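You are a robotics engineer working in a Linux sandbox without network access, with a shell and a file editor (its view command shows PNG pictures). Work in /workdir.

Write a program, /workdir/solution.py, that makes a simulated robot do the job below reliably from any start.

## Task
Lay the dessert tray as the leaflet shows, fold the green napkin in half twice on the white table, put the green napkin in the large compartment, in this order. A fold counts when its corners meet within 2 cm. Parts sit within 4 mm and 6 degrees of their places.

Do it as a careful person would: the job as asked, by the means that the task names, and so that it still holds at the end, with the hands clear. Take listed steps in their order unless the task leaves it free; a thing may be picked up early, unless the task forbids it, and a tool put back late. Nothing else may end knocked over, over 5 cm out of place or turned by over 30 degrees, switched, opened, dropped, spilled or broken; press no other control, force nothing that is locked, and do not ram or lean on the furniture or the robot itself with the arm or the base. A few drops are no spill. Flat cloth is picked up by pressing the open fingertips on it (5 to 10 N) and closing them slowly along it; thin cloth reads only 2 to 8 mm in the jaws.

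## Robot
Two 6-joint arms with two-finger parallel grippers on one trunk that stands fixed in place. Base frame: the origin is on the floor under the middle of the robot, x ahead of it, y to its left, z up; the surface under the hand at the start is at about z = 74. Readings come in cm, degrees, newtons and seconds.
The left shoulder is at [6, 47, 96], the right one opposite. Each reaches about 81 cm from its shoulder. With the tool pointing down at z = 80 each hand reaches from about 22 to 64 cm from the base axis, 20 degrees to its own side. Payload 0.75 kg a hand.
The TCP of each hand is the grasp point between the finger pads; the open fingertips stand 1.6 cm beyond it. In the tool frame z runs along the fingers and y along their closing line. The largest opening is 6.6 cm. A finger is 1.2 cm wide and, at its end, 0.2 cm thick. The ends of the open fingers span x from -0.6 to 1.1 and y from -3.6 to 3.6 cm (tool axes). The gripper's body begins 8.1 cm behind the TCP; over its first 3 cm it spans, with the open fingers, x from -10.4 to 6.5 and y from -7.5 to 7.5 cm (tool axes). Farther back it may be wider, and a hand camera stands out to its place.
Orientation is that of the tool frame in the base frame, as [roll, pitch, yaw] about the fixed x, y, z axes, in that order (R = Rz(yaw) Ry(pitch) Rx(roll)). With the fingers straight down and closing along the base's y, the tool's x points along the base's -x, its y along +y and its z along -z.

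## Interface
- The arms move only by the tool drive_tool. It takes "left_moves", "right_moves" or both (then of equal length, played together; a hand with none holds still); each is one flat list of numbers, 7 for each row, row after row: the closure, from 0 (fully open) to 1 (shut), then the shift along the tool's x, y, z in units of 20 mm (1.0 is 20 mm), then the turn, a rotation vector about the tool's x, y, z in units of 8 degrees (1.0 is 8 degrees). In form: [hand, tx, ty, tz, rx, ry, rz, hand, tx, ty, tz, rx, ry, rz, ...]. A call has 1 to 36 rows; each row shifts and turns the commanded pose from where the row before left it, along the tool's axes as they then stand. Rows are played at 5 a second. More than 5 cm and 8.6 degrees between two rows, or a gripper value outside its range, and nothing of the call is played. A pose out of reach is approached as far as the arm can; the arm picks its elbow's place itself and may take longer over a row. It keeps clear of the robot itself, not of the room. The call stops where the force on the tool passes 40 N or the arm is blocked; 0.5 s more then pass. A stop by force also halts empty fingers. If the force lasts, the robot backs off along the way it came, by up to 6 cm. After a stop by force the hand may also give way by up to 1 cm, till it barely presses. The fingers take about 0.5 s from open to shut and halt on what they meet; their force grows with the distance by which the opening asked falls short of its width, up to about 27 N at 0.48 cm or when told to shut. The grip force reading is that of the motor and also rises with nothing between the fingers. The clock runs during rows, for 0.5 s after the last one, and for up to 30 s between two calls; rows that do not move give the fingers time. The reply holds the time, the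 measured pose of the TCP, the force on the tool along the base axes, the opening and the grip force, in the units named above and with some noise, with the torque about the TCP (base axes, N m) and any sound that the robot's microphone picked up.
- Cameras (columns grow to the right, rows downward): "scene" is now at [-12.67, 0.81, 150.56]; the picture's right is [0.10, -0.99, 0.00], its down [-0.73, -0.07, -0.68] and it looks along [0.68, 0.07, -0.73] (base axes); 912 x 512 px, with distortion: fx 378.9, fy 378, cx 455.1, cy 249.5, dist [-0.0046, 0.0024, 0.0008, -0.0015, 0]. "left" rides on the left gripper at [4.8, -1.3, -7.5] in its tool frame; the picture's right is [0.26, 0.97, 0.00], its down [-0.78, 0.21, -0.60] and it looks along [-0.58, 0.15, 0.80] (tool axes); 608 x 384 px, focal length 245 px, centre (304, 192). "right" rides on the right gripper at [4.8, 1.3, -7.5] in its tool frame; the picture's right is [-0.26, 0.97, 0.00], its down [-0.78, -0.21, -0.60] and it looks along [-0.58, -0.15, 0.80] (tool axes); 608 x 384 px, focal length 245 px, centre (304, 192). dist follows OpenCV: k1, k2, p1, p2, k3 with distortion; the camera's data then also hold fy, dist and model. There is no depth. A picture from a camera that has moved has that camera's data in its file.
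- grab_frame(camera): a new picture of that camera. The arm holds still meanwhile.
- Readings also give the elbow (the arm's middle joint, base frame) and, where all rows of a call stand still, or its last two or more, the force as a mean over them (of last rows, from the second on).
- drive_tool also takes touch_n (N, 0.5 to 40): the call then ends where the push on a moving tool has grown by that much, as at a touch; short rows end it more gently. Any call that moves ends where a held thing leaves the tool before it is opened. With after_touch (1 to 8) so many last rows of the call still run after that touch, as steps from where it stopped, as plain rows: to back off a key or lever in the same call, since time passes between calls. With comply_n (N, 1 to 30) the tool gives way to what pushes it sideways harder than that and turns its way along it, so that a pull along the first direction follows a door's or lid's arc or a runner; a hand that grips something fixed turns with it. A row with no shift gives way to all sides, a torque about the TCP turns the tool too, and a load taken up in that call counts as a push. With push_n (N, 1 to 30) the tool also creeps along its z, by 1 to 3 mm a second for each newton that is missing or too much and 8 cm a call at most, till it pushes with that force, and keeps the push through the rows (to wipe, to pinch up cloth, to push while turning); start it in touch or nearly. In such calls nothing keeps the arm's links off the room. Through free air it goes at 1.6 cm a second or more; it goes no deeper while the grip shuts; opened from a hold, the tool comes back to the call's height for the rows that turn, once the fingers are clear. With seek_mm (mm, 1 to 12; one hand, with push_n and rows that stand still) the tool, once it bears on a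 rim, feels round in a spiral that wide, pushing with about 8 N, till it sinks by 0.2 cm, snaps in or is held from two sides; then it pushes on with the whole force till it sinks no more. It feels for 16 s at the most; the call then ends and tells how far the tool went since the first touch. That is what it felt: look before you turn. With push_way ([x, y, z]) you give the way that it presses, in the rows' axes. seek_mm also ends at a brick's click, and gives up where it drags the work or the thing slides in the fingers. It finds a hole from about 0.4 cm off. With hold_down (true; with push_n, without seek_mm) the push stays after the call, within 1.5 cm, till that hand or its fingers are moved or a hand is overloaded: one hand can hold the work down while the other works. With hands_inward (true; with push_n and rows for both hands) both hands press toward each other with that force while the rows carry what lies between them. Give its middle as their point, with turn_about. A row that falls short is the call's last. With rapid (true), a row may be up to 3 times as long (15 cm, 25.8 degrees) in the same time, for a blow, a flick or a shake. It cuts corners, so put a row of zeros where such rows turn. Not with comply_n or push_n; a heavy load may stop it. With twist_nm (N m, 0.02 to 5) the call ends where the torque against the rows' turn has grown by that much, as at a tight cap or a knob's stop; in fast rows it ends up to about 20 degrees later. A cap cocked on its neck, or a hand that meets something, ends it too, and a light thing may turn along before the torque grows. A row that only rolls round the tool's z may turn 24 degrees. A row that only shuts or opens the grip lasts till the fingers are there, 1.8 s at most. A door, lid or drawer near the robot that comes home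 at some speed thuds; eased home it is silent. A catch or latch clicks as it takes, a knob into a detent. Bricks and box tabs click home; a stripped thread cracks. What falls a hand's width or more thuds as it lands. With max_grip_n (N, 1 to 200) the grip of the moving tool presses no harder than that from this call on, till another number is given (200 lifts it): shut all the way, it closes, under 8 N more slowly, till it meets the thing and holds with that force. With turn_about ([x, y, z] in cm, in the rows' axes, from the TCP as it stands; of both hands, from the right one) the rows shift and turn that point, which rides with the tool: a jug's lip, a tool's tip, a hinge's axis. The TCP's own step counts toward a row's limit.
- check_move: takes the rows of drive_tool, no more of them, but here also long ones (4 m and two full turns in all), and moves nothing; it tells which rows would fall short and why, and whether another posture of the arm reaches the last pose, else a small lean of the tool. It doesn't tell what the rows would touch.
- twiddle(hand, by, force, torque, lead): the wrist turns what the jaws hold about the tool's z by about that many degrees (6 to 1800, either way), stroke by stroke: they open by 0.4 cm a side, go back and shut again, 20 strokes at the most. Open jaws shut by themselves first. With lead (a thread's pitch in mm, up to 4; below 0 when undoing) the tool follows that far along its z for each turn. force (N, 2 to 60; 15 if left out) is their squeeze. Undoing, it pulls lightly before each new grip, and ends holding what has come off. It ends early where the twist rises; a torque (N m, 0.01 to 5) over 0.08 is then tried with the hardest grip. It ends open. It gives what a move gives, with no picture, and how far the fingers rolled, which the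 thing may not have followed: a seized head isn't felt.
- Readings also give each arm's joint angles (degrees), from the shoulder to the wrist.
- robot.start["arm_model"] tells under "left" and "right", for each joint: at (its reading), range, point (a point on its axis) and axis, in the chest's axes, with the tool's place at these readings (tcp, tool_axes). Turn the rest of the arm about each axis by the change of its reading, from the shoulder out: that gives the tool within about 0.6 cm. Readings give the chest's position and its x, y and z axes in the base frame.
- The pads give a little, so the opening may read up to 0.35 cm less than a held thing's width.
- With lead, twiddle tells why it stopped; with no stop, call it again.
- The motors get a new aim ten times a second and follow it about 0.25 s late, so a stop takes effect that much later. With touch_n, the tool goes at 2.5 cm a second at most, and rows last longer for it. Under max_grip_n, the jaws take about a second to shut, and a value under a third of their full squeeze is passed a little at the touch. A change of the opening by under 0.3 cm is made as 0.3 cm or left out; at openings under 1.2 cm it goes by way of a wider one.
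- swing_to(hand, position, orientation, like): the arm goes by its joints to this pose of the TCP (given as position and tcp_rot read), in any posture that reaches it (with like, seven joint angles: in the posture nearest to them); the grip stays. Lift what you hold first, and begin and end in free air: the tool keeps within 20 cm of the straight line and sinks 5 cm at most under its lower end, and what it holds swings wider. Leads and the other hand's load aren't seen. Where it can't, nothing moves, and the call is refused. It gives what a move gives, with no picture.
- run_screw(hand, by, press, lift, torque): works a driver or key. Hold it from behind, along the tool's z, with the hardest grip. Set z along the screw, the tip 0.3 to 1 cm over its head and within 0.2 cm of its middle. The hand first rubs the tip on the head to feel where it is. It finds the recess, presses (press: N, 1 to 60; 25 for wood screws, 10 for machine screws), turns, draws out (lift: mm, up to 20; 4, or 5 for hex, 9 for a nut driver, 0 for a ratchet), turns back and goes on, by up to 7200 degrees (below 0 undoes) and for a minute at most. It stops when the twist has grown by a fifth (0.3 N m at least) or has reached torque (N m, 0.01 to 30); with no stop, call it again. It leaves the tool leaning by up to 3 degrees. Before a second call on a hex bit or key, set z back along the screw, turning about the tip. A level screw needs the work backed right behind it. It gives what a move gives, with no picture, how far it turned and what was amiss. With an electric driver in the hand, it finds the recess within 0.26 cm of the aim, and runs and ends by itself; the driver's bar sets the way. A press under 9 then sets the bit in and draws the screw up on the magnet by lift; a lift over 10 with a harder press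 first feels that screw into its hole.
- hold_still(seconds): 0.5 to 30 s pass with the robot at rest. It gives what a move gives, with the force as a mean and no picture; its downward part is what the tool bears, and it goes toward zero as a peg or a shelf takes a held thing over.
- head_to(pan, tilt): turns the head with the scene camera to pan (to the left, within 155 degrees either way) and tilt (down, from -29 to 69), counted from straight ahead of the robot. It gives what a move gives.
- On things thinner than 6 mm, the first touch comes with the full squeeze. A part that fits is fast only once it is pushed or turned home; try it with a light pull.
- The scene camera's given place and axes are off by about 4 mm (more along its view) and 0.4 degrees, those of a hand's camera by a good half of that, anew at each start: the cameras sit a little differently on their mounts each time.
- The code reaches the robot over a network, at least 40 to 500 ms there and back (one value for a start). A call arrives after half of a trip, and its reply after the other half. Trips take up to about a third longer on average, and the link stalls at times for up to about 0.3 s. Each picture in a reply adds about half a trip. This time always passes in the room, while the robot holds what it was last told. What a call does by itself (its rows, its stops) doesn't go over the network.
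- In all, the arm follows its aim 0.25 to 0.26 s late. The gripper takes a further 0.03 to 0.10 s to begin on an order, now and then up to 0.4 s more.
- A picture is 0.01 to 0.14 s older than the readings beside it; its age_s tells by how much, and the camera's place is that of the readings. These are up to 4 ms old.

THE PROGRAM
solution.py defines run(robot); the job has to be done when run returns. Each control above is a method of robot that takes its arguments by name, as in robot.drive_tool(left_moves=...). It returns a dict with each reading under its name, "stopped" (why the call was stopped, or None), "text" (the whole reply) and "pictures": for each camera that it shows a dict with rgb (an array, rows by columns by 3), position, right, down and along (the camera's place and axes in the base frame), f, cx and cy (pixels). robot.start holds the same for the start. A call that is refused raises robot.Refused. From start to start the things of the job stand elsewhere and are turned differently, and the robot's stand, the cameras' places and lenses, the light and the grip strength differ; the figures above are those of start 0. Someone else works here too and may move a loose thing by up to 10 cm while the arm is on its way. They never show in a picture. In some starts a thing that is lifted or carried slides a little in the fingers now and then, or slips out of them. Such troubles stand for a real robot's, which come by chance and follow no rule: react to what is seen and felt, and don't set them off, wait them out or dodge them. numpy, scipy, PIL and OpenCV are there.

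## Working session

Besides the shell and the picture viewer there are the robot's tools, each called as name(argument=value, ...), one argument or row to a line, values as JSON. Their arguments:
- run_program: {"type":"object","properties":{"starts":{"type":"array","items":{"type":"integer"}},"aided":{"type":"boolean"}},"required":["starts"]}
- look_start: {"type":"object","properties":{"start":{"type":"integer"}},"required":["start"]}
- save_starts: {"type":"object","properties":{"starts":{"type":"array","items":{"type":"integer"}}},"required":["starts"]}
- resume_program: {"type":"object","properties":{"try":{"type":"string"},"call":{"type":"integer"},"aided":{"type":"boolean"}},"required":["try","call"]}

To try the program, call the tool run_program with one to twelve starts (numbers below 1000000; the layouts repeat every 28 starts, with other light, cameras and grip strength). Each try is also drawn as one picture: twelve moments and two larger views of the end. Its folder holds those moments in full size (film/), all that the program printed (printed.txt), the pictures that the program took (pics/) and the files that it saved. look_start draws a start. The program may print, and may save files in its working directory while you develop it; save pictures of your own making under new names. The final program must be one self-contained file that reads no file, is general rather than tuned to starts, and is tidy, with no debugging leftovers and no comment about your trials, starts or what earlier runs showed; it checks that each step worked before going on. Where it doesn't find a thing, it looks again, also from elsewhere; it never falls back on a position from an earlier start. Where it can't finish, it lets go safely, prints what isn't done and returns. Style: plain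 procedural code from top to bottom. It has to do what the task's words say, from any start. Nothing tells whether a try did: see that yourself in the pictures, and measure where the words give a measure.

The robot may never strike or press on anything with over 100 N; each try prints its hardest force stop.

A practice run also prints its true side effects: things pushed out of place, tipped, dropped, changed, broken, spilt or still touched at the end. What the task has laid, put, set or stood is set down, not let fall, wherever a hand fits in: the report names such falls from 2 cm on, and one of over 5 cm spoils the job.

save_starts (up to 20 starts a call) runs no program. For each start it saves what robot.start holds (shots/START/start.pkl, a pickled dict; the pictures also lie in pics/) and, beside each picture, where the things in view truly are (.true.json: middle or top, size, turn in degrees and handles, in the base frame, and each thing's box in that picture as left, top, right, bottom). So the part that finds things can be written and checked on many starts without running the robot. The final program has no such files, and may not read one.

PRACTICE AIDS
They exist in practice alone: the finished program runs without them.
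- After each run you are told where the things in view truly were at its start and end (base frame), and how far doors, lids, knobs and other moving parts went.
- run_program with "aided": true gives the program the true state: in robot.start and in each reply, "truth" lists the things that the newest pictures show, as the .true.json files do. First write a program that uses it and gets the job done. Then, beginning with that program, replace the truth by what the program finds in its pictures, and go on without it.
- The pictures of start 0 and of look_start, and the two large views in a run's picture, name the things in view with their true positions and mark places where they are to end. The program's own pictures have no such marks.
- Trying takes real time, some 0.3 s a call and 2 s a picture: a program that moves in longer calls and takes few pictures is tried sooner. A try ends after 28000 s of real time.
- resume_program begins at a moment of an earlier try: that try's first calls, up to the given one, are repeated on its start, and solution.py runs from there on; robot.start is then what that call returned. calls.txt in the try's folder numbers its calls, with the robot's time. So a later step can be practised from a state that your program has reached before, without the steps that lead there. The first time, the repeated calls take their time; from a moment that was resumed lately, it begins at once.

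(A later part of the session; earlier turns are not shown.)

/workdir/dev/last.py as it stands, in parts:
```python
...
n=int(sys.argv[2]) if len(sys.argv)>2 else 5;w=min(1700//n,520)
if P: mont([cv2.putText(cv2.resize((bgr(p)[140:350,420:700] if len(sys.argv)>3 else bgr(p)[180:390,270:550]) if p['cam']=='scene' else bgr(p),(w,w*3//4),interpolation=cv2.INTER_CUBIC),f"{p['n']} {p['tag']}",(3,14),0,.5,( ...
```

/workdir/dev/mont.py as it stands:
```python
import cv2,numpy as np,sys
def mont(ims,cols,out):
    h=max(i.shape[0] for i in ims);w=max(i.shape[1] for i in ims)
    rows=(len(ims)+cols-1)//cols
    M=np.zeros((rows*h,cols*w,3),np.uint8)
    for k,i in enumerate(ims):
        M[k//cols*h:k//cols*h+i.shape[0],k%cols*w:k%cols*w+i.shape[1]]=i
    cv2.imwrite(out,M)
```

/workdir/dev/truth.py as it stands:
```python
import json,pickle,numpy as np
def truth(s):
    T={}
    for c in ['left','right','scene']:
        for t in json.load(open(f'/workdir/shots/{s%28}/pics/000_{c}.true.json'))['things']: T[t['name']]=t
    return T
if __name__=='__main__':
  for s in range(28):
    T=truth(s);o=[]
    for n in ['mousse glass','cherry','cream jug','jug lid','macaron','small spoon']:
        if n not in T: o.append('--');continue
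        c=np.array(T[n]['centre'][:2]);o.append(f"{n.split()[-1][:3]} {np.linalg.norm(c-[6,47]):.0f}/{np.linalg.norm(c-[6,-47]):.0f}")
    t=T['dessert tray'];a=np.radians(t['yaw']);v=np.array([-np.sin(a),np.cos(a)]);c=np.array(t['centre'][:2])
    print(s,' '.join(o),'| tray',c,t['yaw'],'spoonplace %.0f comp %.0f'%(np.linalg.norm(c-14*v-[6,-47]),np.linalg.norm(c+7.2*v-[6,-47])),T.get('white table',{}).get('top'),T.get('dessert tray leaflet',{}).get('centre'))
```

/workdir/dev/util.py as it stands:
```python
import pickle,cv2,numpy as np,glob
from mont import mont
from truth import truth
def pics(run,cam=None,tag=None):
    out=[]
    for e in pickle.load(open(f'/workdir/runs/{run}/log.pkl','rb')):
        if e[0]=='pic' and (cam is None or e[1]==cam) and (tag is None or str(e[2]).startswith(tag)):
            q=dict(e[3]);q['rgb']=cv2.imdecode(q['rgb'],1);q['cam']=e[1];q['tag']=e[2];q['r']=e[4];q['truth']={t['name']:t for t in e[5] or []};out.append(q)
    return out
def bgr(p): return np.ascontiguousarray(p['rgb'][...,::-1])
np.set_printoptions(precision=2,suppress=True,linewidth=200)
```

run_program(
  starts=[1,2,3,6,7,9,10,12,18,21,22,24],
  aided=true,
)

```text
start 1: the program ran to its end; ended at 1731 s after 937 calls; force stops 0; side effects: dt napkin is still touched; picture: runs/058_start1/film.png
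truly, at the start (base frame, cm): dessert tray middle [54.5, -40.3, 75.0], turned 4.0 degrees; mousse glass middle [51.1, -5.0, 77.2], turned -89.0 degrees; cherry middle [60.9, -10.7, 75.0], turned 129.0 degrees; cream jug middle [31.9, -22.9, 76.5], turned 148.0 degrees; jug lid middle [48.4, 2.0, 75.3], turned 92.0 degrees; macaron middle [53.7, -15.2, 75.0], turned -113.0 degrees; small spoon middle [35.6, -2.1, 74.5], turned 55.0 degrees; green napkin middle [51.2, 21.5, 76.4], its own corners [[55.5, 23.3, 74.1], [53.9, 12.5, 74.4], [50.0, 14.1, 75.7], [47.4, 35.1, 74.1]], 22% lying open; white table top [62.5, 0.0, 74.0], turned -90.0 degrees; large compartment top [54.0, -33.1, 74.5], turned 4.0 degrees
truly, at the end (base frame, cm): dessert tray middle [54.7, -40.3, 75.0], turned 5.0 degrees; mousse glass middle [48.3, -49.5, 77.8], turned -29.0 degrees; small spoon middle [55.8, -55.3, 75.1], turned 6.0 degrees; green napkin middle [56.9, 4.9, 75.2], its own corners [[55.1, -9.0, 75.7], [50.5, -4.1, 74.1], [58.4, 21.3, 74.1], [45.5, 11.4, 75.2]], 32% lying open; white table top [62.5, 0.0, 74.0], turned -90.0 degrees; large compartment top [54.1, -33.1, 74.5], turned 5.0 degrees; dessert tray leaflet middle [79.5, 7.4, 87.3], turned -85.0 degrees
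or('dev time limit')
                                 ^^^^^^^^^^^^^^^^^^^^^^^^^^^^^^^^^^^^
TimeoutError: dev time limit

start 2: the program ran to its end; ended at 433 s after 275 calls; force stops 0; side effects: none; picture: runs/058_start2/film.png
truly, at the start (base frame, cm): dessert tray middle [37.9, -40.8, 75.0], turned 178.0 degrees; mousse glass middle [41.1, -8.3, 77.2], turned -163.0 degrees; cherry middle [44.8, -17.5, 75.0], turned 114.0 degrees; cream jug middle [29.1, -7.7, 76.5], turned 22.0 degrees; jug lid middle [52.5, -11.1, 75.3], turned 150.0 degrees; macaron middle [50.7, -5.0, 75.0], turned -176.0 degrees; small spoon middle [33.5, -17.0, 74.5], turned 0.0 degrees; green napkin middle [50.8, 21.2, 76.4], its own corners [[54.9, 17.9, 74.1], [48.7, 10.7, 74.3], [46.3, 18.0, 78.9], [59.0, 32.8, 74.1]], 22% lying open; white table top [52.5, 0.0, 74.0], turned -90.0 degrees; large compartment top [37.7, -48.0, 74.5], turned 178.0 degrees; dessert tray leaflet middle [74.2, 2.2, 87.3], turned -87.0 degrees
truly, at the end (base frame, cm): dessert tray middle [37.9, -40.8, 75.0], turned 178.0 degrees; mousse glass middle [45.3, -32.6, 77.8], turned 0.0 degrees; cherry middle [45.3, -32.4, 81.1], turned -174.0 degrees; cream jug middle [22.9, -15.8, 76.0], turned 126.0 degrees; jug lid middle [52.5, -11.1, 75.3], turned 150.0 degrees; macaron middle [50.7, -5.0, 75.0], turned -176.0 degrees; small spoon middle [33.5, -18.8, 74.5], turned 15.0 degrees; green napkin middle [50.8, 21.2, 76.4], its own corners [[54.9, 17.9, 74.1], [48.7, 10.7, 74.3], [46.3, 18.0, 78.9], [59.0, 32.8, 74.1]], 22% lying open; white table top [52.5, 0.0, 74.0], turned -90.0 degrees; large compartment top [37.7, -48.1, 74.5], turned 178.0 degrees

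start 3: the program ran to its end; ended at 989 s after 613 calls; force stops 0; side effects: none; picture: runs/058_start3/film.png
truly, at the start (base frame, cm): dessert tray middle [44.5, -46.2, 75.0], turned -172.0 degrees; mousse glass middle [37.2, -13.5, 77.2], turned -76.0 degrees; cherry middle [57.5, 0.5, 75.0], turned -68.0 degrees; cream jug middle [52.5, -15.9, 76.5], turned -86.0 degrees; jug lid middle [45.6, -8.8, 75.3], turned -26.0 degrees; macaron middle [54.4, -5.7, 75.0], turned -67.0 degrees; small spoon middle [35.8, -2.4, 74.5], turned 69.0 degrees; green napkin middle [51.3, 13.0, 76.2], its own corners [[56.7, 10.4, 74.1], [50.6, 3.6, 74.6], [45.9, 7.7, 76.0], [56.3, 22.3, 74.1]], 21% lying open; white table top [57.5, -5.0, 74.0], turned -90.0 degrees; large compartment top [45.5, -53.4, 74.5], turned -172.0 degrees
truly, at the end (base frame, cm): dessert tray middle [42.0, -53.5, 75.0], turned -96.0 degrees; mousse glass middle [34.3, -45.5, 77.8], turned -37.0 degrees; cherry middle [34.2, -45.5, 81.1], turned -163.0 degrees; cream jug middle [33.4, -53.0, 77.1], turned -98.0 degrees; jug lid middle [33.5, -53.0, 80.1], turned -138.0 degrees; macaron middle [32.7, -60.1, 75.6], turned -70.0 degrees; small spoon middle [27.0, -51.8, 75.1], turned -95.0 degrees; green napkin middle [51.3, 13.0, 76.2], its own corners [[56.7, 10.4, 74.1], [50.6, 3.6, 74.6], [45.9, 7.7, 76.0], [56.3, 22.3, 74.1]], 21% lying open; white table top [57.5, -5.0, 74.0], turned -90.0 degrees; large compartment top [49.2, -54.3, 74.5], turned -96.0 degrees
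truly, parts that move: light switch rocker turns from -7 (shut) to 7 (open) degrees: 7 at the start, 7 to 7 on the way, 7 at the end

start 6: the program ran to its end; ended at 838 s after 493 calls; force stops 0; side effects: none; picture: runs/058_start6/film.png
truly, at the start (base frame, cm): dessert tray middle [50.7, -35.6, 75.0], turned -100.0 degrees; mousse glass middle [58.9, 8.8, 77.2], turned -160.0 degrees; cherry middle [56.7, 1.5, 75.0], turned 116.0 degrees; cream jug middle [31.9, -1.3, 76.5], turned -102.0 degrees; jug lid middle [48.8, -8.3, 75.3], turned -92.0 degrees; macaron middle [49.8, -0.2, 75.0], turned 168.0 degrees; small spoon middle [39.4, -12.9, 74.5], turned -128.0 degrees; green napkin middle [43.1, 23.7, 76.1], its own corners [[50.0, 22.5, 74.1], [47.7, 14.8, 74.1], [39.5, 20.2, 74.1], [45.8, 36.1, 74.1]], 19% lying open; white table top [57.5, 5.0, 74.0], turned -90.0 degrees; large compartment top [57.9, -36.8, 74.5], turned -100.0 degrees; dessert tray leaflet middle [75.3, 13.2, 87.3], turned -93.0 degrees
truly, at the end (base frame, cm): dessert tray middle [46.7, -35.1, 75.0], turned -98.0 degrees; mousse glass middle [39.3, -26.8, 77.8], turned 146.0 degrees; cherry middle [39.4, -26.9, 81.1], turned -117.0 degrees; cream jug middle [38.3, -34.3, 77.1], turned -99.0 degrees; jug lid middle [38.3, -34.3, 80.1], turned -11.0 degrees; macaron middle [37.3, -40.9, 75.6], turned -125.0 degrees; small spoon middle [31.7, -33.0, 75.1], turned -99.0 degrees; green napkin middle [43.1, 23.7, 76.1], its own corners [[50.0, 22.5, 74.1], [47.7, 14.8, 74.1], [39.5, 20.2, 74.1], [45.8, 36.1, 74.1]], 19% lying open; white table top [57.5, 5.0, 74.0], turned -90.0 degrees; large compartment top [53.8, -36.1, 74.5], turned -98.0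 degrees

start 7: the program ran to its end; ended at 896 s after 618 calls; force stops 0; side effects: none; picture: runs/058_start7/film.png
truly, at the start (base frame, cm): dessert tray middle [51.2, -25.5, 75.0], turned -88.0 degrees; mousse glass middle [50.6, 7.5, 77.2], turned 64.0 degrees; cherry middle [52.6, 14.3, 75.0], turned 97.0 degrees; cream jug middle [61.4, 8.3, 76.5], turned -174.0 degrees; jug lid middle [63.9, -8.5, 75.3], turned -52.0 degrees; macaron middle [59.6, 1.9, 75.0], turned 95.0 degrees; small spoon middle [36.7, 11.4, 74.5], turned -82.0 degrees; green napkin middle [56.0, 28.9, 76.4], its own corners [[60.4, 26.1, 74.1], [52.6, 19.7, 74.3], [48.7, 28.0, 74.1], [64.1, 41.6, 74.1]], 22% lying open; white table top [62.5, 10.0, 74.0], turned -90.0 degrees; large compartment top [58.5, -25.3, 74.5], turned -88.0 degrees
truly, at the end (base frame, cm): dessert tray middle [50.3, -28.8, 75.0], turned -89.0 degrees; mousse glass middle [41.8, -21.9, 77.8], turned 20.0 degrees; cherry middle [41.9, -22.0, 81.1], turned 21.0 degrees; cream jug middle [41.8, -29.5, 77.3], turned -147.0 degrees; jug lid middle [41.5, -29.6, 80.3], turned 104.0 degrees; macaron middle [41.9, -36.2, 75.6], turned -100.0 degrees; small spoon middle [35.4, -28.8, 75.1], turned -89.0 degrees; green napkin middle [56.0, 28.9, 76.4], its own corners [[60.4, 26.1, 74.1], [52.6, 19.7, 74.3], [48.7, 28.0, 74.1], [64.1, 41.6, 74.1]], 22% lying open; white table top [62.5, 10.0, 74.0], turned -90.0 degrees; large compartment top [57.6, -28.8, 74.5], turned -89.0 degrees

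start 9: the program ran to its end; ended at 92 s after 40 calls; force stops 0; side effects: none; picture: runs/058_start9/film.png
truly, at the start (base frame, cm): dessert tray middle [51.4, -35.3, 75.0], turned -18.0 degrees; mousse glass middle [61.8, -3.4, 77.2], turned 109.0 degrees; cherry middle [52.8, -10.6, 75.0], turned -129.0 degrees; cream jug middle [45.3, 9.2, 76.5], turned 11.0 degrees; jug lid middle [28.9, -0.3, 75.3], turned -166.0 degrees; macaron middle [50.7, -4.6, 75.0], turned -20.0 degrees; small spoon middle [36.2, 1.5, 74.5], turned -101.0 degrees; green napkin middle [50.3, 25.1, 76.3], its own corners [[57.2, 21.3, 74.1], [49.9, 13.7, 74.1], [43.5, 23.0, 76.0], [56.7, 33.2, 74.1]], 21% lying open; white table top [57.5, 5.0, 74.0], turned -90.0 degrees; large compartment top [53.6, -28.4, 74.5], turned -18.0 degrees; dessert tray leaflet middle [77.6, 15.2, 87.3], turned -87.0 degrees
truly, at the end (base frame, cm): dessert tray middle [51.4, -35.3, 75.0], turned -18.0 degrees; mousse glass middle [61.8, -3.4, 77.2], turned 109.0 degrees; cherry middle [52.8, -10.6, 75.0], turned -129.0 degrees; cream jug middle [45.3, 9.2, 76.5], turned 11.0 degrees; jug lid middle [28.9, -0.3, 75.3], turned -166.0 degrees; macaron middle [50.7, -4.6, 75.0], turned -20.0 degrees; small spoon middle [36.2, 1.5, 74.5], turned -101.0 degrees; green napkin middle [50.3, 25.1, 76.3], its own corners [[57.2, 21.3, 74.1], [49.9, 13.7, 74.1], [43.5, 23.0, 76.0], [56.7, 33.2, 74.1]], 21% lying open; white table top [57.5, 5.0, 74.0], turned -90.0 degrees; large compartment top [53.6, -28.4, 74.5], turned -18.0 degrees; dessert tray leaflet middle [77.6, 15.2, 87.3], turned -87.0 degrees
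truly, parts that move: light switch rocker turns from -7 (shut) to 7 (open) degrees: 7 at the start, 7 to 7 on the way, 7 at the end
and 1 has a mismatch in its core dimension 0, with gufunc signature (n?,k),(k,m?)->(n?,m?) (size 3 is different from 0)

start 10: the program ran to its end; ended at 1416 s after 751 calls; force stops 0; side effects: dt napkin is still touched; picture: runs/058_start10/film.png
truly, at the start (base frame, cm): dessert tray middle [57.2, -34.3, 75.0], turned -89.0 degrees; mousse glass middle [56.5, 5.0, 77.2], turned 41.0 degrees; cherry middle [50.6, -16.0, 75.0], turned -168.0 degrees; cream jug middle [48.7, -9.0, 76.5], turned -104.0 degrees; jug lid middle [44.6, 1.2, 75.3], turned -7.0 degrees; macaron middle [63.4, -6.7, 75.0], turned 66.0 degrees; small spoon middle [38.6, 8.5, 74.5], turned -178.0 degrees; green napkin middle [52.2, 31.4, 76.4], its own corners [[56.9, 28.7, 74.1], [53.4, 22.1, 75.4], [47.7, 31.3, 74.1], [56.6, 42.6, 74.1]], 20% lying open; white table top [57.5, 10.0, 74.0], turned -90.0 degrees; large compartment top [64.4, -34.2, 74.5], turned -89.0 degrees
truly, at the end (base frame, cm): dessert tray middle [50.8, -34.4, 75.0], turned -89.0 degrees; mousse glass middle [42.3, -27.3, 77.8], turned 102.0 degrees; cherry middle [42.3, -27.3, 81.1], turned -168.0 degrees; cream jug middle [42.4, -35.0, 77.1], turned -90.0 degrees; jug lid middle [42.4, -35.1, 80.1], turned -96.0 degrees; macaron middle [42.3, -41.9, 75.6], turned -65.0 degrees; small spoon middle [35.7, -34.5, 75.1], turned -89.0 degrees; green napkin middle [33.7, -2.2, 105.1], its own corners [[34.9, 5.0, 114.7], [34.5, 1.6, 116.3], [36.5, -0.1, 88.5], [37.9, -0.4, 94.9]], 9% lying open; white table top [57.5, 10.0, 74.0], turned -90.0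 degrees; large compartment top [58.1, -34.3, 74.5], turned -89.0 degrees
truly, parts that move: light switch rocker turns from -7 (shut) to 7 (open) degrees: 7 at the start, 7 to 7 on the way, 7 at the end
or('dev time limit')
                                 ^^^^^^^^^^^^^^^^^^^^^^^^^^^^^^^^^^^^
TimeoutError: dev time limit

start 12: the program ran to its end; ended at 674 s after 432 calls; force stops 0; side effects: none; picture: runs/058_start12/film.png
truly, at the start (base frame, cm): dessert tray middle [48.6, -44.9, 75.0], turned 87.0 degrees; mousse glass middle [56.5, -23.8, 77.2], turned 156.0 degrees; cherry middle [41.3, -18.8, 75.0], turned 5.0 degrees; cream jug middle [45.4, -10.5, 76.5], turned -75.0 degrees; jug lid middle [54.6, -11.4, 75.3], turned 97.0 degrees; macaron middle [44.6, 0.7, 75.0], turned 97.0 degrees; small spoon middle [30.1, -0.8, 74.5], turned 48.0 degrees; green napkin middle [47.4, 19.9, 76.3], its own corners [[51.2, 16.8, 74.1], [44.4, 11.3, 74.3], [41.4, 16.1, 74.1], [56.3, 30.2, 74.1]], 22% lying open; white table top [52.5, 0.0, 74.0], turned -90.0 degrees; large compartment top [41.4, -44.5, 74.5], turned 87.0 degrees; dessert tray leaflet middle [75.0, 1.5, 87.3], turned -90.0 degrees
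truly, at the end (base frame, cm): dessert tray middle [52.3, -45.1, 75.0], turned 86.0 degrees; mousse glass middle [60.3, -52.6, 77.8], turned 122.0 degrees; cherry middle [60.2, -52.7, 81.1], turned -132.0 degrees; cream jug middle [31.2, -13.3, 76.5], turned -138.0 degrees; jug lid middle [31.2, -13.3, 79.5], turned -163.0 degrees; macaron middle [61.2, -38.2, 75.6], turned 4.0 degrees; small spoon middle [66.9, -46.0, 75.1], turned 85.0 degrees; green napkin middle [47.4, 19.9, 76.3], its own corners [[51.2, 16.8, 74.1], [44.4, 11.3, 74.3], [41.4, 16.1, 74.1], [56.3, 30.2, 74.1]], 22% lying open; white table top [52.5, 0.0, 74.0], turned -90.0 degrees; large compartment top [45.1, -44.6, 74.5], turned 86.0 degrees
truly, parts that move: light switch rocker turns from -7 (shut) to 7 (open) degrees: 7 at the start, 7 to 7 on the way, 7 at the end

start 18: the program ran to its end; ended at 1567 s after 791 calls; force stops 0; side effects: dt napkin is still touched; picture: runs/058_start18/film.png
truly, at the start (base frame, cm): dessert tray middle [48.3, -28.4, 75.0], turned -180.0 degrees; mousse glass middle [40.9, 3.5, 77.2], turned -118.0 degrees; cherry middle [50.7, 15.2, 75.0], turned 176.0 degrees; cream jug middle [38.7, -5.9, 76.5], turned 93.0 degrees; jug lid middle [54.6, -4.5, 75.3], turned 133.0 degrees; macaron middle [38.1, 11.5, 75.0], turned -24.0 degrees; small spoon middle [29.3, 3.7, 74.5], turned 179.0 degrees; green napkin middle [45.1, 33.4, 76.8], its own corners [[49.6, 34.7, 74.1], [45.3, 26.1, 74.1], [41.5, 27.6, 75.8], [47.8, 47.8, 74.1]], 20% lying open; white table top [52.5, 10.0, 74.0], turned -90.0 degrees; large compartment top [48.3, -35.6, 74.5], turned -180.0 degrees; dessert tray leaflet middle [72.1, 20.6, 87.3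], turned -82.0 degrees
truly, at the end (base frame, cm): dessert tray middle [40.0, -35.3, 75.0], turned -99.0 degrees; mousse glass middle [32.6, -27.0, 77.8], turned -112.0 degrees; cherry middle [32.5, -27.0, 81.1], turned 168.0 degrees; cream jug middle [31.5, -34.5, 77.1], turned -101.0 degrees; jug lid middle [31.6, -34.5, 80.1], turned 167.0 degrees; macaron middle [30.2, -41.3, 75.6], turned 162.0 degrees; small spoon middle [25.2, -33.3, 75.1], turned -99.0 degrees; green napkin middle [41.5, 18.2, 85.9], its own corners [[46.3, 31.2, 79.4], [39.3, 3.2, 81.9], [40.7, 5.4, 75.6], [40.9, 30.2, 87.8]], 18% lying open; white table top [52.5, 10.0, 74.0], turned -90.0 degrees; large compartment top [47.1, -36.5, 74.5], turned -99.0 degrees; dessert tray leaflet middle [72.1, 20.6, 87.3], turned -82.0 degrees
truly, parts that move: light switch rocker turns from -7 (shut) to 7 (open) degrees: 7 at the start, 7 to 7 on the way, 7 at the end
or('dev time limit')
                                 ^^^^^^^^^^^^^^^^^^^^^^^^^^^^^^^^^^^^
TimeoutError: dev time limit

start 21: the program ran to its end; ended at 972 s after 567 calls; force stops 0; side effects: none; picture: runs/058_start21/film.png
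truly, at the start (base frame, cm): dessert tray middle [48.5, -42.2, 75.0], turned -101.0 degrees; mousse glass middle [41.7, -20.4, 77.2], turned -137.0 degrees; cherry middle [49.8, -15.4, 75.0], turned -80.0 degrees; cream jug middle [49.9, -22.6, 76.5], turned -73.0 degrees; jug lid middle [27.5, -4.9, 75.3], turned 83.0 degrees; macaron middle [63.3, -21.0, 75.0], turned -24.0 degrees; small spoon middle [34.2, 2.9, 74.5], turned 84.0 degrees; green napkin middle [52.4, 15.4, 76.1], its own corners [[60.3, 13.3, 74.4], [53.7, 4.2, 74.1], [46.5, 13.5, 75.0], [54.8, 29.3, 74.1]], 27% lying open; white table top [57.5, -5.0, 74.0], turned -90.0 degrees; large compartment top [55.6, -43.6, 74.5], turned -101.0 degrees; dessert tray leaflet middle [68.1, 6.3, 87.3], turned -87.0 degrees
truly, at the end (base frame, cm): dessert tray middle [43.0, -41.2, 75.0], turned -99.0 degrees; mousse glass middle [35.8, -32.9, 77.8], turned 82.0 degrees; cherry middle [35.7, -33.1, 81.1], turned 45.0 degrees; cream jug middle [34.7, -40.3, 77.1], turned -98.0 degrees; jug lid middle [34.7, -40.3, 80.1], turned 135.0 degrees; macaron middle [33.3, -47.1, 75.6], turned 31.0 degrees; small spoon middle [28.4, -38.7, 75.1], turned -98.0 degrees; green napkin middle [52.4, 15.4, 76.1], its own corners [[60.3, 13.3, 74.4], [53.7, 4.2, 74.1], [46.5, 13.5, 75.0], [54.8, 29.3, 74.1]], 27% lying open; white table top [57.5, -5.0, 74.0], turned -90.0 degrees; large compartment top [50.2, -42.4, 74.5], turned -99.0 degrees

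start 22: the program ran to its end; ended at 940 s after 565 calls; force stops 0; side effects: none; picture: runs/058_start22/film.png
truly, at the start (base frame, cm): dessert tray middle [52.1, -37.4, 75.0], turned -98.0 degrees; mousse glass middle [43.5, -7.6, 77.2], turned -62.0 degrees; cherry middle [53.8, -2.2, 75.0], turned -83.0 degrees; cream jug middle [60.4, -17.8, 76.5], turned -42.0 degrees; jug lid middle [60.3, -6.6, 75.3], turned -166.0 degrees; macaron middle [38.5, -19.3, 75.0], turned -153.0 degrees; small spoon middle [48.4, -17.0, 74.5], turned -20.0 degrees; green napkin middle [47.2, 17.4, 76.2], its own corners [[51.4, 16.2, 74.1], [50.3, 7.3, 75.3], [40.5, 14.9, 74.6], [48.1, 29.2, 74.1]], 19% lying open; white table top [62.5, 0.0, 74.0], turned -90.0 degrees; large compartment top [59.2, -38.5, 74.5], turned -98.0 degrees
truly, at the end (base frame, cm): dessert tray middle [52.1, -37.5, 75.0], turned -98.0 degrees; mousse glass middle [44.5, -29.3, 77.8], turned 79.0 degrees; cherry middle [44.7, -29.6, 81.1], turned 178.0 degrees; cream jug middle [43.7, -36.8, 77.1], turned -98.0 degrees; jug lid middle [43.7, -36.9, 80.1], turned -86.0 degrees; macaron middle [42.8, -43.6, 75.6], turned 154.0 degrees; small spoon middle [37.3, -35.3, 75.1], turned -100.0 degrees; green napkin middle [47.2, 17.4, 76.2], its own corners [[51.4, 16.2, 74.1], [50.3, 7.3, 75.3], [40.5, 14.9, 74.6], [48.1, 29.2, 74.1]], 19% lying open; white table top [62.5, 0.0, 74.0], turned -90.0 degrees; large compartment top [59.3, -38.5, 74.5], turned -98.0 degrees

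start 24: the program ran to its end; ended at 702 s after 416 calls; force stops 0; side effects: none; picture: runs/058_start24/film.png
truly, at the start (base frame, cm): dessert tray middle [54.7, -26.5, 75.0], turned -94.0 degrees; mousse glass middle [53.6, 3.3, 77.2], turned 37.0 degrees; cherry middle [31.3, -0.6, 75.0], turned -30.0 degrees; cream jug middle [38.3, -1.7, 76.5], turned 131.0 degrees; jug lid middle [51.9, -5.3, 75.3], turned 178.0 degrees; macaron middle [58.9, -5.4, 75.0], turned -76.0 degrees; small spoon middle [25.4, 8.6, 74.5], turned 67.0 degrees; green napkin middle [38.7, 25.0, 76.1], its own corners [[46.1, 24.2, 74.1], [41.4, 15.1, 74.4], [33.0, 21.4, 74.1], [41.9, 37.8, 74.1]], 23% lying open; white table top [52.5, 10.0, 74.0], turned -90.0 degrees; large compartment top [62.0, -27.0, 74.5], turned -94.0 degrees; dessert tray leaflet middle [74.1, 10.0, 87.3], turned -90.0 degrees
truly, at the end (base frame, cm): dessert tray middle [47.9, -27.4, 75.0], turned -89.0 degrees; mousse glass middle [39.3, -20.5, 77.8], turned 22.0 degrees; cherry middle [39.3, -20.6, 81.1], turned 61.0 degrees; cream jug middle [39.5, -28.0, 77.1], turned -91.0 degrees; jug lid middle [39.4, -28.0, 80.1], turned 134.0 degrees; macaron middle [39.6, -34.9, 75.6], turned -30.0 degrees; small spoon middle [33.0, -27.5, 75.1], turned -89.0 degrees; green napkin middle [38.7, 25.0, 76.1], its own corners [[46.1, 24.2, 74.1], [41.4, 15.1, 74.4], [33.0, 21.4, 74.1], [41.9, 37.8, 74.1]], 23% lying open; white table top [52.5, 10.0, 74.0], turned -90.0 degrees; large compartment top [55.1, -27.3, 74.5], turned -89.0 degrees
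truly, parts that move: light switch rocker turns from -7 (shut) to 7 (open) degrees: 7 at the start, 7 to 7 on the way, 7 at the end
```

```bash
cd /workdir/runs; for s in 2 3 6 7 9 12 21 22 24; do echo "=== $s"; grep -E "PLAN|## parts|Not done|DROPPED|ASIDE|Error|STOP|SHORT|^real" 058_start$s/out.txt | cut -c1-150 | awk '{printf "%s | ", ($2=="PLAN")? $1" "$3" "$4" "$5 : $0}' | cut -c1-900; echo; done
```

```text
=== 2
28 mousse glass right | 74 mousse glass right | 162 cherry right [ | 206 cream jug right |   STOP 222 carry>move>follow>drive stopped in row 9 (right hand): the held thing left the tool; the commanded pose is now the measured one | 222 DROPPED | Not done: the cream jug is not in its place | real 788 | 

=== 3
28 mousse glass right | 62 cherry right [40 | 103 cherry right [ | 144 cream jug right | 183 jug lid right | 221 macaron right [20 | 271 small spoon right | 314 ## parts t 455.0 ass 0,-1 rry 0,0 jug 1,-1 y-2 lid 0,-1 ron 2,3 oon 0,-0 y1 |   STOP 341 slide_tray>move>follow>drive stopped in row 14 (right hand): the held thing left the tool; the commanded pose is now the measured one |   STOP 357 slide_tray>move>follow>drive stopped in row 23 (right hand): the held thing left the tool; the commanded pose is now the measured one | 410 cherry right [ | 448 cherry right [ | 485 cherry right [ | 529 cream jug right | 548 cream jug right | 552 cream jug right | 563 cream jug right | 574 cream jug right | 581 cream jug right | 585 cream jug right | 589 cream jug right | 596 cream jug right | Not done: the cream jug is not in its place | real 1742 | 

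=== 6
28 mousse glass left | 64 mousse glass right | 104 cherry left [ | 138 cherry right [ | 173 cherry right [ | 207 cherry right [ | 243 cream jug right | 285 jug lid right | 320 macaron right [20 | 360 small spoon right | 401 ## parts t 612.6 ass -0,-0 rry 1,1 jug 1,2 y0 lid 1,1 ron -1,2 oon 3,-1 y0 | 440 cream jug right | 444 cream jug right | 448 cream jug right | 455 cream jug right | 459 cream jug right | 466 cream jug right | 470 cream jug right | 474 cream jug right | 478 cream jug right | 482 cream jug right | 486 cream jug right | Not done: the cream jug is not in its place | real 1524 | 

=== 7
28 mousse glass left | 66 mousse glass right | 106 cherry left [ | 148 cherry right [ | 192 cream jug left | 226 cream jug right | 276 jug lid right | 311 jug lid right | 349 macaron left [ | 387 macaron right [ | 425 small spoon left | 455 small spoon right | 492 ## parts t 652.4 ass 0,1 rry 1,2 jug -1,2 y-1 lid -1,2 ron -1,-0 oon -1,1 y0 | 537 cream jug right | 572 cream jug right | 576 cream jug right | 580 cream jug right | 596 cream jug right | Not done: the cream jug is not in its place | real 1607 | 

=== 9
28 mousse glass right | ValueError: matmul: Input operand 1 has a mismatch in its core dimension 0, with gufunc signature (n?,k),(k,m?)->(n?,m?) (size 3 is different from 0) | real 195 | 

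=== 12
28 mousse glass right | 71 cherry right [ | 119 cream jug right | 154 jug lid right | 203 macaron right [20 | 246 small spoon right | 291 ## parts t 411.9 ass -1,-1 rry -2,0 jug 0,-1 y1 lid 1,-1 ron 1,-1 oon 1,3 y-1 | 329 cream jug right | 333 cream jug right | 352 cream jug right | 356 cream jug right | 393 cream jug right | 397 cream jug right | 404 cream jug right | 410 cream jug right | 414 cream jug right | Not done: the cream jug is not in its place | real 1274 | 

=== 21
28 mousse glass right | 140 ASIDE | 158 mousse glass right | 198 cherry right [ | 231 cherry right [ | 275 cream jug right | 322 jug lid right | 360 macaron right [-20 | 395 small spoon right | 446 ## parts t 698.7 ass -0,0 rry 1,-1 jug 0,1 y1 lid 0,1 ron 1,-0 oon 0,1 y1 |   STOP 457 slide_tray>move>follow>drive stopped in row 19 (right hand): the held thing left the tool; the commanded pose is now the measured one | 499 cream jug right | 516 cream jug right | 520 cream jug right | 524 cream jug right | 536 cream jug right | 540 cream jug right | 544 cream jug right | 548 cream jug right | 552 cream jug right | Not done: the cream jug is not in its place | real 1764 | 

=== 22
28 mousse glass right | 68 cherry right [-20 | 78 cherry right [-20 | 116 cherry right [ | 151 cherry right [ | 187 cherry right [ | 220 cherry right [ | 257 cherry right [ | 294 cream jug right | 327 cream jug right | 365 jug lid right | 399 macaron right [ | 438 small spoon right | 480 ## parts t 732.7 ass -1,-1 rry 2,1 jug -0,1 y0 lid 1,1 ron -1,2 oon -1,0 y-2 | 503 cream jug right | 509 cream jug right | 513 cream jug right | 520 cream jug right | 524 cream jug right | 531 cream jug right | 535 cream jug right | 542 cream jug right | 546 cream jug right | 553 cream jug right | 557 cream jug right | Not done: the cream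 jug is not in its place | real 1595 | 

=== 24
28 mousse glass left | 71 mousse glass right | 112 cherry right [ | 148 cream jug right | 190 jug lid right | 234 macaron right [30 | 274 small spoon right | 316 ## parts t 461.8 ass 1,0 rry 1,0 jug 1,1 y-2 lid 2,1 ron 1,1 oon 0,2 y0 | 356 cream jug right | 360 cream jug right | 367 cream jug right | 371 cream jug right | 379 cream jug right | 383 cream jug right | 390 cream jug right | 394 cream jug right | 400 cream jug right | 404 cream jug right | 411 cream jug right | Not done: the cream jug is not in its place | real 1241 | 
```

```bash
cd /workdir/runs; for s in 1 10 18; do echo "=== $s"; grep -E "## parts|STATE|FLAT|STRIP|FOLD|EVEN|BORDER|##|SWUNG|SQUARE|SCOOP|STOP|SHORT|^real" 058_start$s/out.txt | sed -E 's/ \[\(\[.*//' | grep -v FLAT | cut -c1-150; done
```

```text
=== 1
707 ## parts t 1133.3 ass -2,-1 rry 1,2 jug 1,-1 y-2 lid -0,0 ron -2,-0 oon -2,-0 y1
739 ## parts t 1205.7 ass -2,-1 rry 1,2 jug 1,-1 y-2 lid -0,0 ron -2,-0 oon -2,-0 y1
741 STATE 1209.7 [] 0.25
751 STATE 1232.4 [] 0.25
761 STATE 1264.8 ['left'] 0.32
773 STATE 1299.8 ['left', 'right'] 0.34
789 STATE 1338.8 [] 0.39
800 STATE 1369.0 ['left'] 0.38
812 STATE 1403.1 ['left', 'right'] 0.43
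829 STATE 1442.9 [] 0.57
845 STATE 1485.6 [] 0.59
855 STATE 1513.3 ['left'] 0.35
867 STATE 1542.6 ['left', 'right'] 0.48
883 STATE 1585.7 [] 0.73
883 STRIPE 30.99 0.75 93.14 [5.95 4.44 8.46 8.06]
898 STATE 1624.1 [] 0.73
913 STATE 1665.8 [] 0.62
923 STATE 1698.0 ['left'] 0.31
935 STATE 1727.0 ['left', 'right'] 0.31
real 4205
=== 10
353 ## parts t 514.3 ass -1,1 rry -2,1 jug -0,0 y1 lid 1,0 ron -0,-0 oon -1,-1 y0
512 ## parts t 785.1 ass -2,1 rry -2,1 jug -0,1 y-1 lid -0,1 ron -0,-1 oon -2,-1 y0
514 STATE 789.1 [] 0.21
524 STATE 816.3 ['left'] 0.33
534 STATE 842.7 ['left', 'right'] 0.34
549 STATE 875.7 [] 0.78
549 STRIPE 31.97 0.0 93.49 [2.85 3.1  8.35 8.35]
564 STATE 914.9 [] 0.8
564 STRIPE 31.98 0.42 91.52 [8.12 8.28 8.58 8.35]
564 FOLD [41.16  9.13] 29.0 91.58 60 -6.0 [True, True]
567 BORDER [-0.6 -0.6] [-1. -1.]
577 EVEN left [ 6.75 -6.  ] excess -0.5 w 0.2
579 EVEN right [ 6.5 -6.5] excess 0.35 w 0.22
585 ## strip t 952.5 open 0.5 R [-0.4  0.3  0. ] L [ 0.4  0.1 -0.1] [1 0 2 3]
586 STRIP [15.   14.5  14.75] [7.5 7.3 7.4 7.5 7.8 7.9 7.9 7.5 7.8 7.9 8.  7.6 8.2 8.2 8.3]
593 SWUNG [-0.5 -0.6] miss [-0.02  0.57] seen [51.53 -4.64] [[51.4, -4.4], [51.7, -4.7], [51.5, -4.8], [51.4, -4.2]]
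595 SWUNG [-0.52 -0.01] miss [0.23 0.14] seen [51.27 -4.21] [[51.4, -4.4], [51.7, -4.7], [50.9, -4.7], [51.3, -3.9]]
599 ## square t 984.3 open 0.26 gap 1.28 K [51.2 -4.4 74.4] [[0.1, 0.0, -0.3], [0.4, -0.2, -0.3], [-0.4, -0.2, -0.1], [-0.0, 0.5, 0.7]] real 2232
603 SQUARE [43.    3.75] [16.5 16.5] 0.0 0.97
603 SCOOP 0.67 [34.75  3.75 74.  ] [ 0.76  0.18 -0.62]
614 ## towed t 1024.5 open 0.21 gap 1.36 K [57.4  2.8 74.4] [[-0.2, 0.2, -0.3], [-0.1, 0.5, -0.3], [0.5, -0.3, -0.1], [-0.2, -0.4, 0.7]] real 2381
618 ## towed t 1034.0 open 0.22 gap 2.24 K [ 66.6 -29.4  75. ] [[-0.2, 1.2, -0.3], [0.2, 0.5, -0.3], [0.2, -1.0, -0.1], [-0.3, -0.5, 0.7]] real 2448
625 ## stowed t 1044.8 open 0.25 gap 2.26 K [ 66.6 -29.4  75. ] [[-0.2, 1.2, -0.3], [0.2, 0.5, -0.3], [0.3, -1.0, -0.1], [-0.3, -0.5, 0.7]] real 2489
625 SQUARE [ 58.77 -37.92] [17.31 18.86] 3.81 0.84
625 SQUARE [ 58.77 -37.92] [17.31 18.86] 3.81 0.84
626 STATE 1044.8 [] 0.26
639 STATE 1086.2 [] 0.23
650 STATE 1120.6 ['left'] 0.29
661 STATE 1151.4 ['left', 'right'] 0.27 []
665 STATE 1166.0 [] 0.32
676 STATE 1198.1 ['left'] 0.27
686 STATE 1233.7 ['left', 'right'] 0.23 []
690 STATE 1248.2 [] 0.27
701 STATE 1279.7 ['left'] 0.26
712 STATE 1306.1 ['left', 'right'] 0.19 []
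716 STATE 1320.7 [] 0.25
726 STATE 1351.7 ['left'] 0.26
738 STATE 1384.5 ['left', 'right'] 0.18 []
742 STATE 1394.4 [] 0.25
real 4205
=== 18
365 ## parts t 577.3 ass -0,-2 rry 2,0 jug 2,-1 y1 lid 2,0 ron 2,0 oon 4,0 y0
599 ## parts t 1047.0 ass -0,-1 rry -0,-2 jug 0,-0 y-2 lid 0,1 ron 1,-2 oon 3,1 y0
601 STATE 1053.0 [] 0.21
611 STATE 1081.3 ['left'] 0.31
621 STATE 1115.0 ['left', 'right'] 0.38
636 STATE 1172.4 [] 0.8
636 STRIPE 32.14 1.0 90.38 [ 6.61  9.32 10.34  7.53]
651 STATE 1214.5 [] 0.83
651 STRIPE 31.85 0.58 89.83 [8.17 8.34 8.28 8.34]
651 FOLD [38.17  9.1 ] 28.88 90.25 56.84 -6.0 [True, True]
654 BORDER [ 0.6 -0.6] [-1. -1.]
664 EVEN left [ 6.5  -6.25] excess 0.2 w 0.19
666 EVEN right [ 5.22 -7.96] excess -1.19 w 0.19
671 EVEN right [ 4.97 -8.  ] excess -1.48 w 0.21
676 EVEN right [ 4.69 -8.01] excess -1.77 w 0.21
681 EVEN right [ 4.7  -8.09] excess -1.84 w 0.21
686 EVEN right [ 4.71 -8.01] excess -1.75 w 0.19
693 STATE 1283.9 [] 0.78
693 STRIPE 32.48 0.74 86.48 [7.61 8.03 6.84 6.36]
  STOP 699 take_corners>pinch>set_jaws>drive stopped in row 1 (left hand): the held thing left the tool; the commanded pose is now the measured one
708 STATE 1324.5 [] 0.78
708 STRIPE 31.97 0.48 82.02 [5.61 8.35 7.61 8.23]
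718 STATE 1357.8 ['left'] 0.34
729 STATE 1386.6 ['left', 'right'] 0.42
744 STATE 1427.8 [] 0.79
744 STRIPE 31.74 0.83 94.29 [ 8.1   8.1  10.59 12.35]
758 STATE 1468.0 [] 0.79
758 STRIPE 31.9 0.63 91.41 [8.35 5.47 8.61 8.51]
772 STATE 1508.9 [] 0.57
782 STATE 1542.6 ['left'] 0.32
real 4220
```

```bash
cd /workdir/dev; cat > sh.py <<'E'
"""sh.py run a b [cols] [cam] : pictures with call numbers a..b"""
import cv2,numpy as np,sys
from util import *
run,a,b=sys.argv[1],int(sys.argv[2]),int(sys.argv[3]);n=int(sys.argv[4]) if len(sys.argv)>4 else 5;w=min(1700//n,560)
P=[p for p in pics(run) if a<=p['n']<=b and (len(sys.argv)<6 or p['cam'] in sys.argv[5])]
mont([cv2.putText(cv2.resize(bgr(p)[150:390,290:670] if p['cam']=='scene' else bgr(p),(w,w*12//19),interpolation=cv2.INTER_CUBIC),f"{p['n']} {p['tag']}",(3,14),0,.5,(0,255,255),2) for p in P],min(n,len(P)),'a.png')
E
python sh.py 058_start10 599 626 4; awk '$1>=603 && $1<=626' /workdir/runs/058_start10/out.txt | cut -c1-200
```

```text
603 SQUARE [43.    3.75] [16.5 16.5] 0.0 0.97
603 TRAY [ 50.67 -34.21 -89.51] goal [ 50.3  -34.15 -88.96]
603 SCOOP 0.67 [34.75  3.75 74.  ] [ 0.76  0.18 -0.62]
606 edge at -0.2 0.65
607 low [-6.9, -16.4, 10.1] [-1.26  0.02  0.14]
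611 GATHER w 0.22 left lying 0.01
611 TOW [50.85  4.15] [ 57.81 -27.25] 291.82 [0.9 0.4 0.3 0.3 0.3 0.6 2.1 5.  3.6 3.4 3.1 3.2 3.1 3.1 3.1 2.6 2.5 2.3 2.2 2.2 2.2 2.2 2.4]
614 ## towed t 1024.5 open 0.21 gap 1.36 K [57.4  2.8 74.4] [[-0.2, 0.2, -0.3], [-0.1, 0.5, -0.3], [0.5, -0.3, -0.1], [-0.2, -0.4, 0.7]] real 2381
618 ## towed t 1034.0 open 0.22 gap 2.24 K [ 66.6 -29.4  75. ] [[-0.2, 1.2, -0.3], [0.2, 0.5, -0.3], [0.2, -1.0, -0.1], [-0.3, -0.5, 0.7]] real 2448
625 ## stowed t 1044.8 open 0.25 gap 2.26 K [ 66.6 -29.4  75. ] [[-0.2, 1.2, -0.3], [0.2, 0.5, -0.3], [0.3, -1.0, -0.1], [-0.3, -0.5, 0.7]] real 2489
625 INSIDE [-5.43 -8.11] [12.69 10.03]
625 SQUARE [ 58.77 -37.92] [17.31 18.86] 3.81 0.84
625 SQUARE [ 58.77 -37.92] [17.31 18.86] 3.81 0.84
626 STATE 1044.8 [] 0.26 [([54.0, -47.0], 119), ([69.0, -47.0], 50), ([66.0, -29.0], 101), ([51.0, -30.0], 102)]
626 FLAT [ 59.59 -38.32] [17.49 19.16] 4.24 0.83
```

View /workdir/dev/a.png

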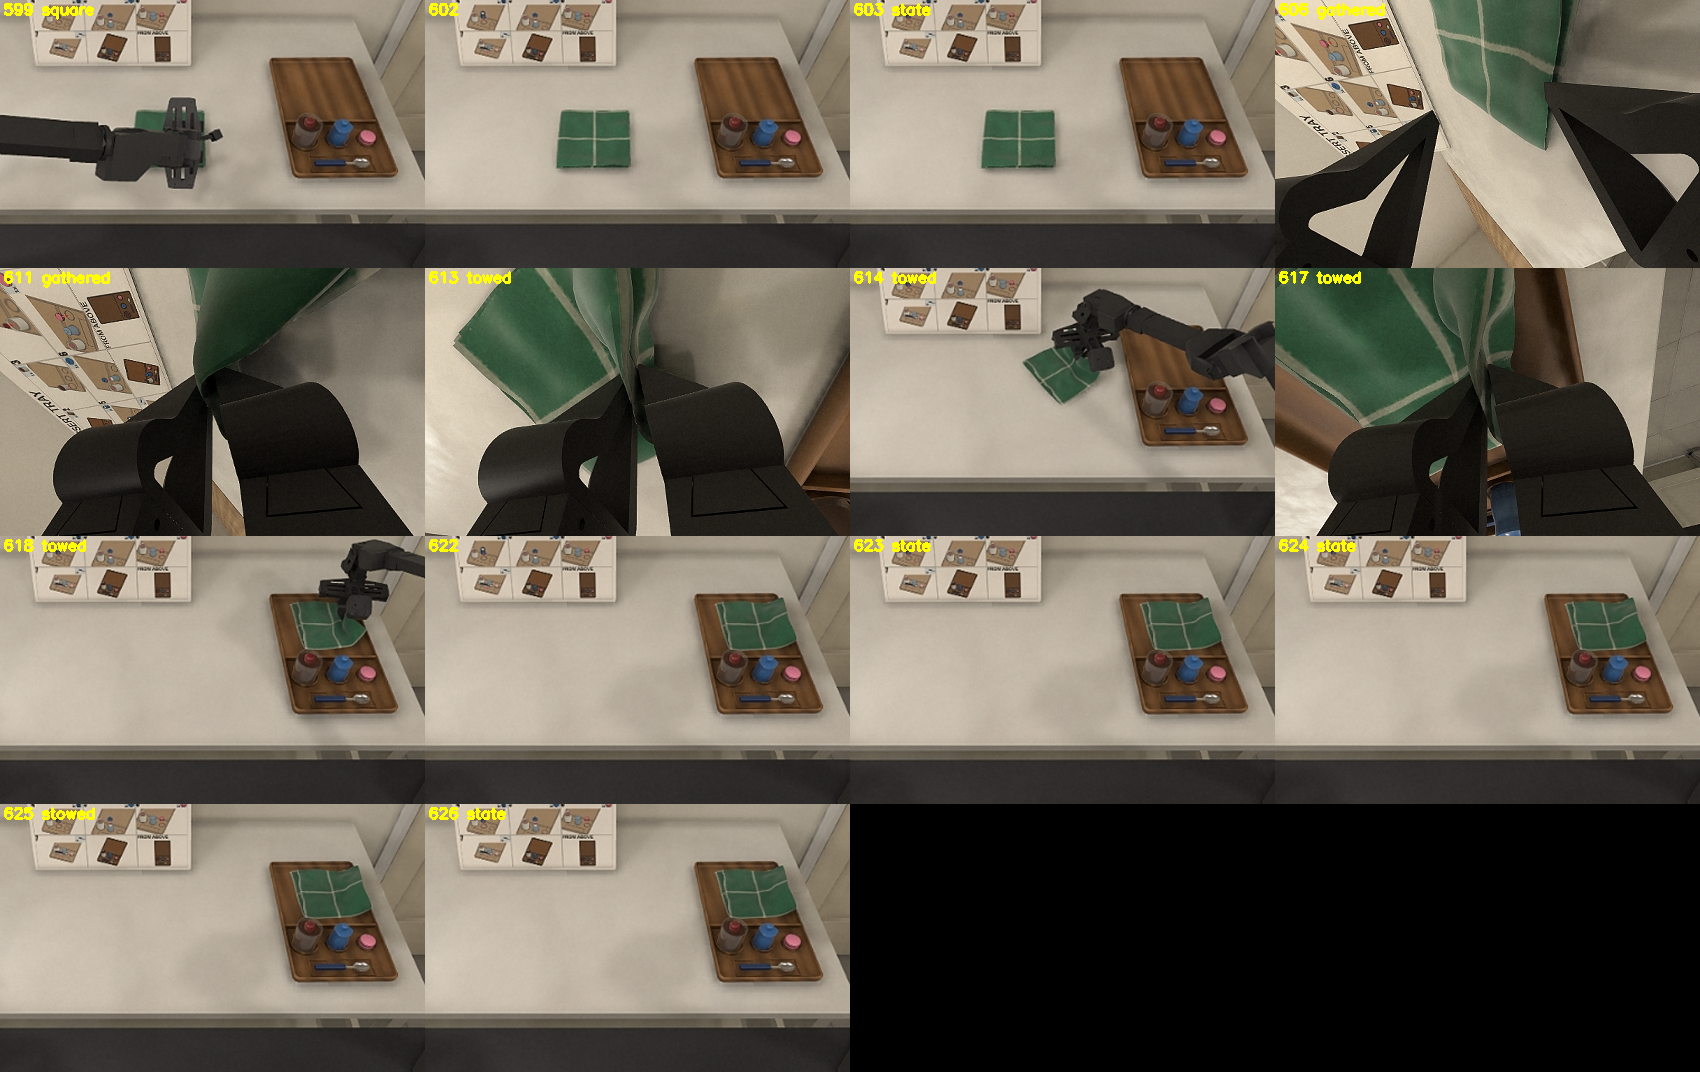

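```bash
cd /workdir/runs; tail -22 058_start9/out.txt | grep -v '\^' | cut -c1-150; echo; grep -E "PLAN|sits|ASIDE|DROP|TRAY" 058_start1/out.txt | cut -c1-110 | head -48
```

```text
  File "p4_lay.py", line 502, in lay
    if pick(name, hand, *grasp) and put(name, hand, goal) and on_tray(goal[0]):
  File "p4_lay.py", line 318, in pick
    if not locate(look(hand), name):
  File "p4_lay.py", line 287, in locate
    pose, fit = max((fit_part([pic], name, (at(p, level(name, p)), R), on_table(name), (1.0, 0.5, 0.3, 0.15)[first:])
                     for first in (0, 1, 2)), key=lambda result: result[1])
  File "p4_lay.py", line 287, in <genexpr>
    pose, fit = max((fit_part([pic], name, (at(p, level(name, p)), R), on_table(name), (1.0, 0.5, 0.3, 0.15)[first:])
  File "p3_parts.py", line 126, in fit_part
    matches = [match_part(pic, name, pose_of(x), reach) for pic in pics]
  File "p3_parts.py", line 93, in match_part
    pixels, n = project(pic, pose[0] + points @ pose[1].T), normals[:, None]
ValueError: matmul: Input operand 1 has a mismatch in its core dimension 0, with gufunc signature (n?,k),(k,m?)->(n?,m?) (size 3 is different from 0)
real 195

28 TRAY [ 55.09 -39.5    5.  ] goal [ 55.09 -39.5    5.  ]
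28 PLAN mousse glass right [-20 195   0] [ 48.86 -48.6   74.6 ]
66 sits mousse glass [ 0.13 -0.02  0.07] tilt 0.46 yaw 60.0 fit 0.79 2
66 PLAN cherry right [-30 195   0] [ 48.93 -48.61  80.1 ]
86 PLAN cherry right [-30 195   0] [ 48.93 -48.61  80.1 ]
106 PLAN cherry right [-30 195   0] [ 48.93 -48.61  80.1 ]
125 PLAN cherry right [-30 195   0] [ 48.93 -48.61  80.1 ]
139 PLAN cherry right [-30 195   0] [ 48.93 -48.61  80.1 ]
174 sits cherry [-0.5   0.05  0.11] tilt 0.95 yaw -90.0 fit 0.84 2
174 PLAN cherry right [-20  75   0] [ 49.23 -48.64  80.1 ]
211 sits cherry [ 0.22 -0.22 -0.15] tilt 4.76 yaw 15.05 fit 0.91 2
211 PLAN cherry right [  0 105   0] [ 49.1  -48.51  80.1 ]
253 sits cherry [ 0.34  0.23 -0.04] tilt 4.19 yaw 135.06 fit 0.82 2
253 PLAN cherry right [  0 105   0] [ 48.89 -48.64  80.1 ]
296 sits cherry [-0.51 -0.31  0.09] tilt 1.0 yaw 15.0 fit 0.61 2
296 PLAN cherry right [10 15  0] [ 49.2  -48.46  80.1 ]
334 sits cherry [ 0.28 -0.01 -0.06] tilt 1.38 yaw 60.0 fit 0.77 2
334 PLAN cherry right [  0 180   0] [ 49.03 -48.45  80.1 ]
374 sits cherry [ 0.31  0.21 -0.08] tilt 2.57 yaw 59.97 fit 0.76 2
374 PLAN cherry right [  0 180   0] [ 48.84 -48.58  80.1 ]
422 sits cherry [ 0.08  0.17 -0.05] tilt 1.64 yaw 59.99 fit 0.74 2
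425 PLAN cream jug right [0 0 0] [ 56.33 -47.94  74.6 ]
461 sits cream jug [ 0.09 -0.08 -0.02] tilt 2.72 yaw 0.63 fit 0.96 2
461 PLAN jug lid right [-20 240   0] [ 56.42 -48.02  78.8 ]
516 sits jug lid [-0.05  0.08  0.15] tilt 1.38 yaw -15.01 fit 0.73 2
516 PLAN macaron right [10 30  0] [ 63.21 -47.34  74.6 ]
562 sits macaron [-0.17 -0.03 -0.04] tilt 2.16 yaw -29.98 fit 1.0 2
562 PLAN small spoon right [10  0  0] [ 56.4  -54.44  74.6 ]
627 sits small spoon [-0.28  0.1   0.08] tilt 0.45 yaw -0.07 fit 0.74 2
627 PLAN small spoon right [0 0 0] [ 56.87 -54.5   74.6 ]
669 sits small spoon [0.44 0.06 0.08] tilt 0.32 yaw 1.52 fit 0.8 2
669 PLAN small spoon right [0 0 0] [ 56.6  -54.54  74.6 ]
704 sits small spoon [ 0.02 -0.01  0.04] tilt 0.95 yaw 1.42 fit 0.8 2
707 TRAY [ 55.31 -39.51   5.3 ] goal [ 55.09 -39.5    5.  ]
707 TRAY [ 55.31 -39.51   5.3 ] goal [ 55.09 -39.5    5.  ]
712 sits mousse glass [-0.11 -0.12  0.09] tilt 0.78 yaw 60.0 fit 0.71 2
717 sits cherry [ 0.22  0.19 -0.04] tilt 1.34 yaw 60.0 fit 0.73 2
722 sits cream jug [ 0.04 -0.08  0.2 ] tilt 3.68 yaw 1.94 fit 0.47 2
727 sits jug lid [0.07 0.13 0.11] tilt 0.82 yaw -15.01 fit 0.72 2
732 sits macaron [-0.15 -0.06 -0.04] tilt 0.7 yaw -29.98 fit 0.99 2
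737 sits small spoon [-0.09 -0.06  0.11] tilt 0.48 yaw 1.36 fit 0.78 2
```

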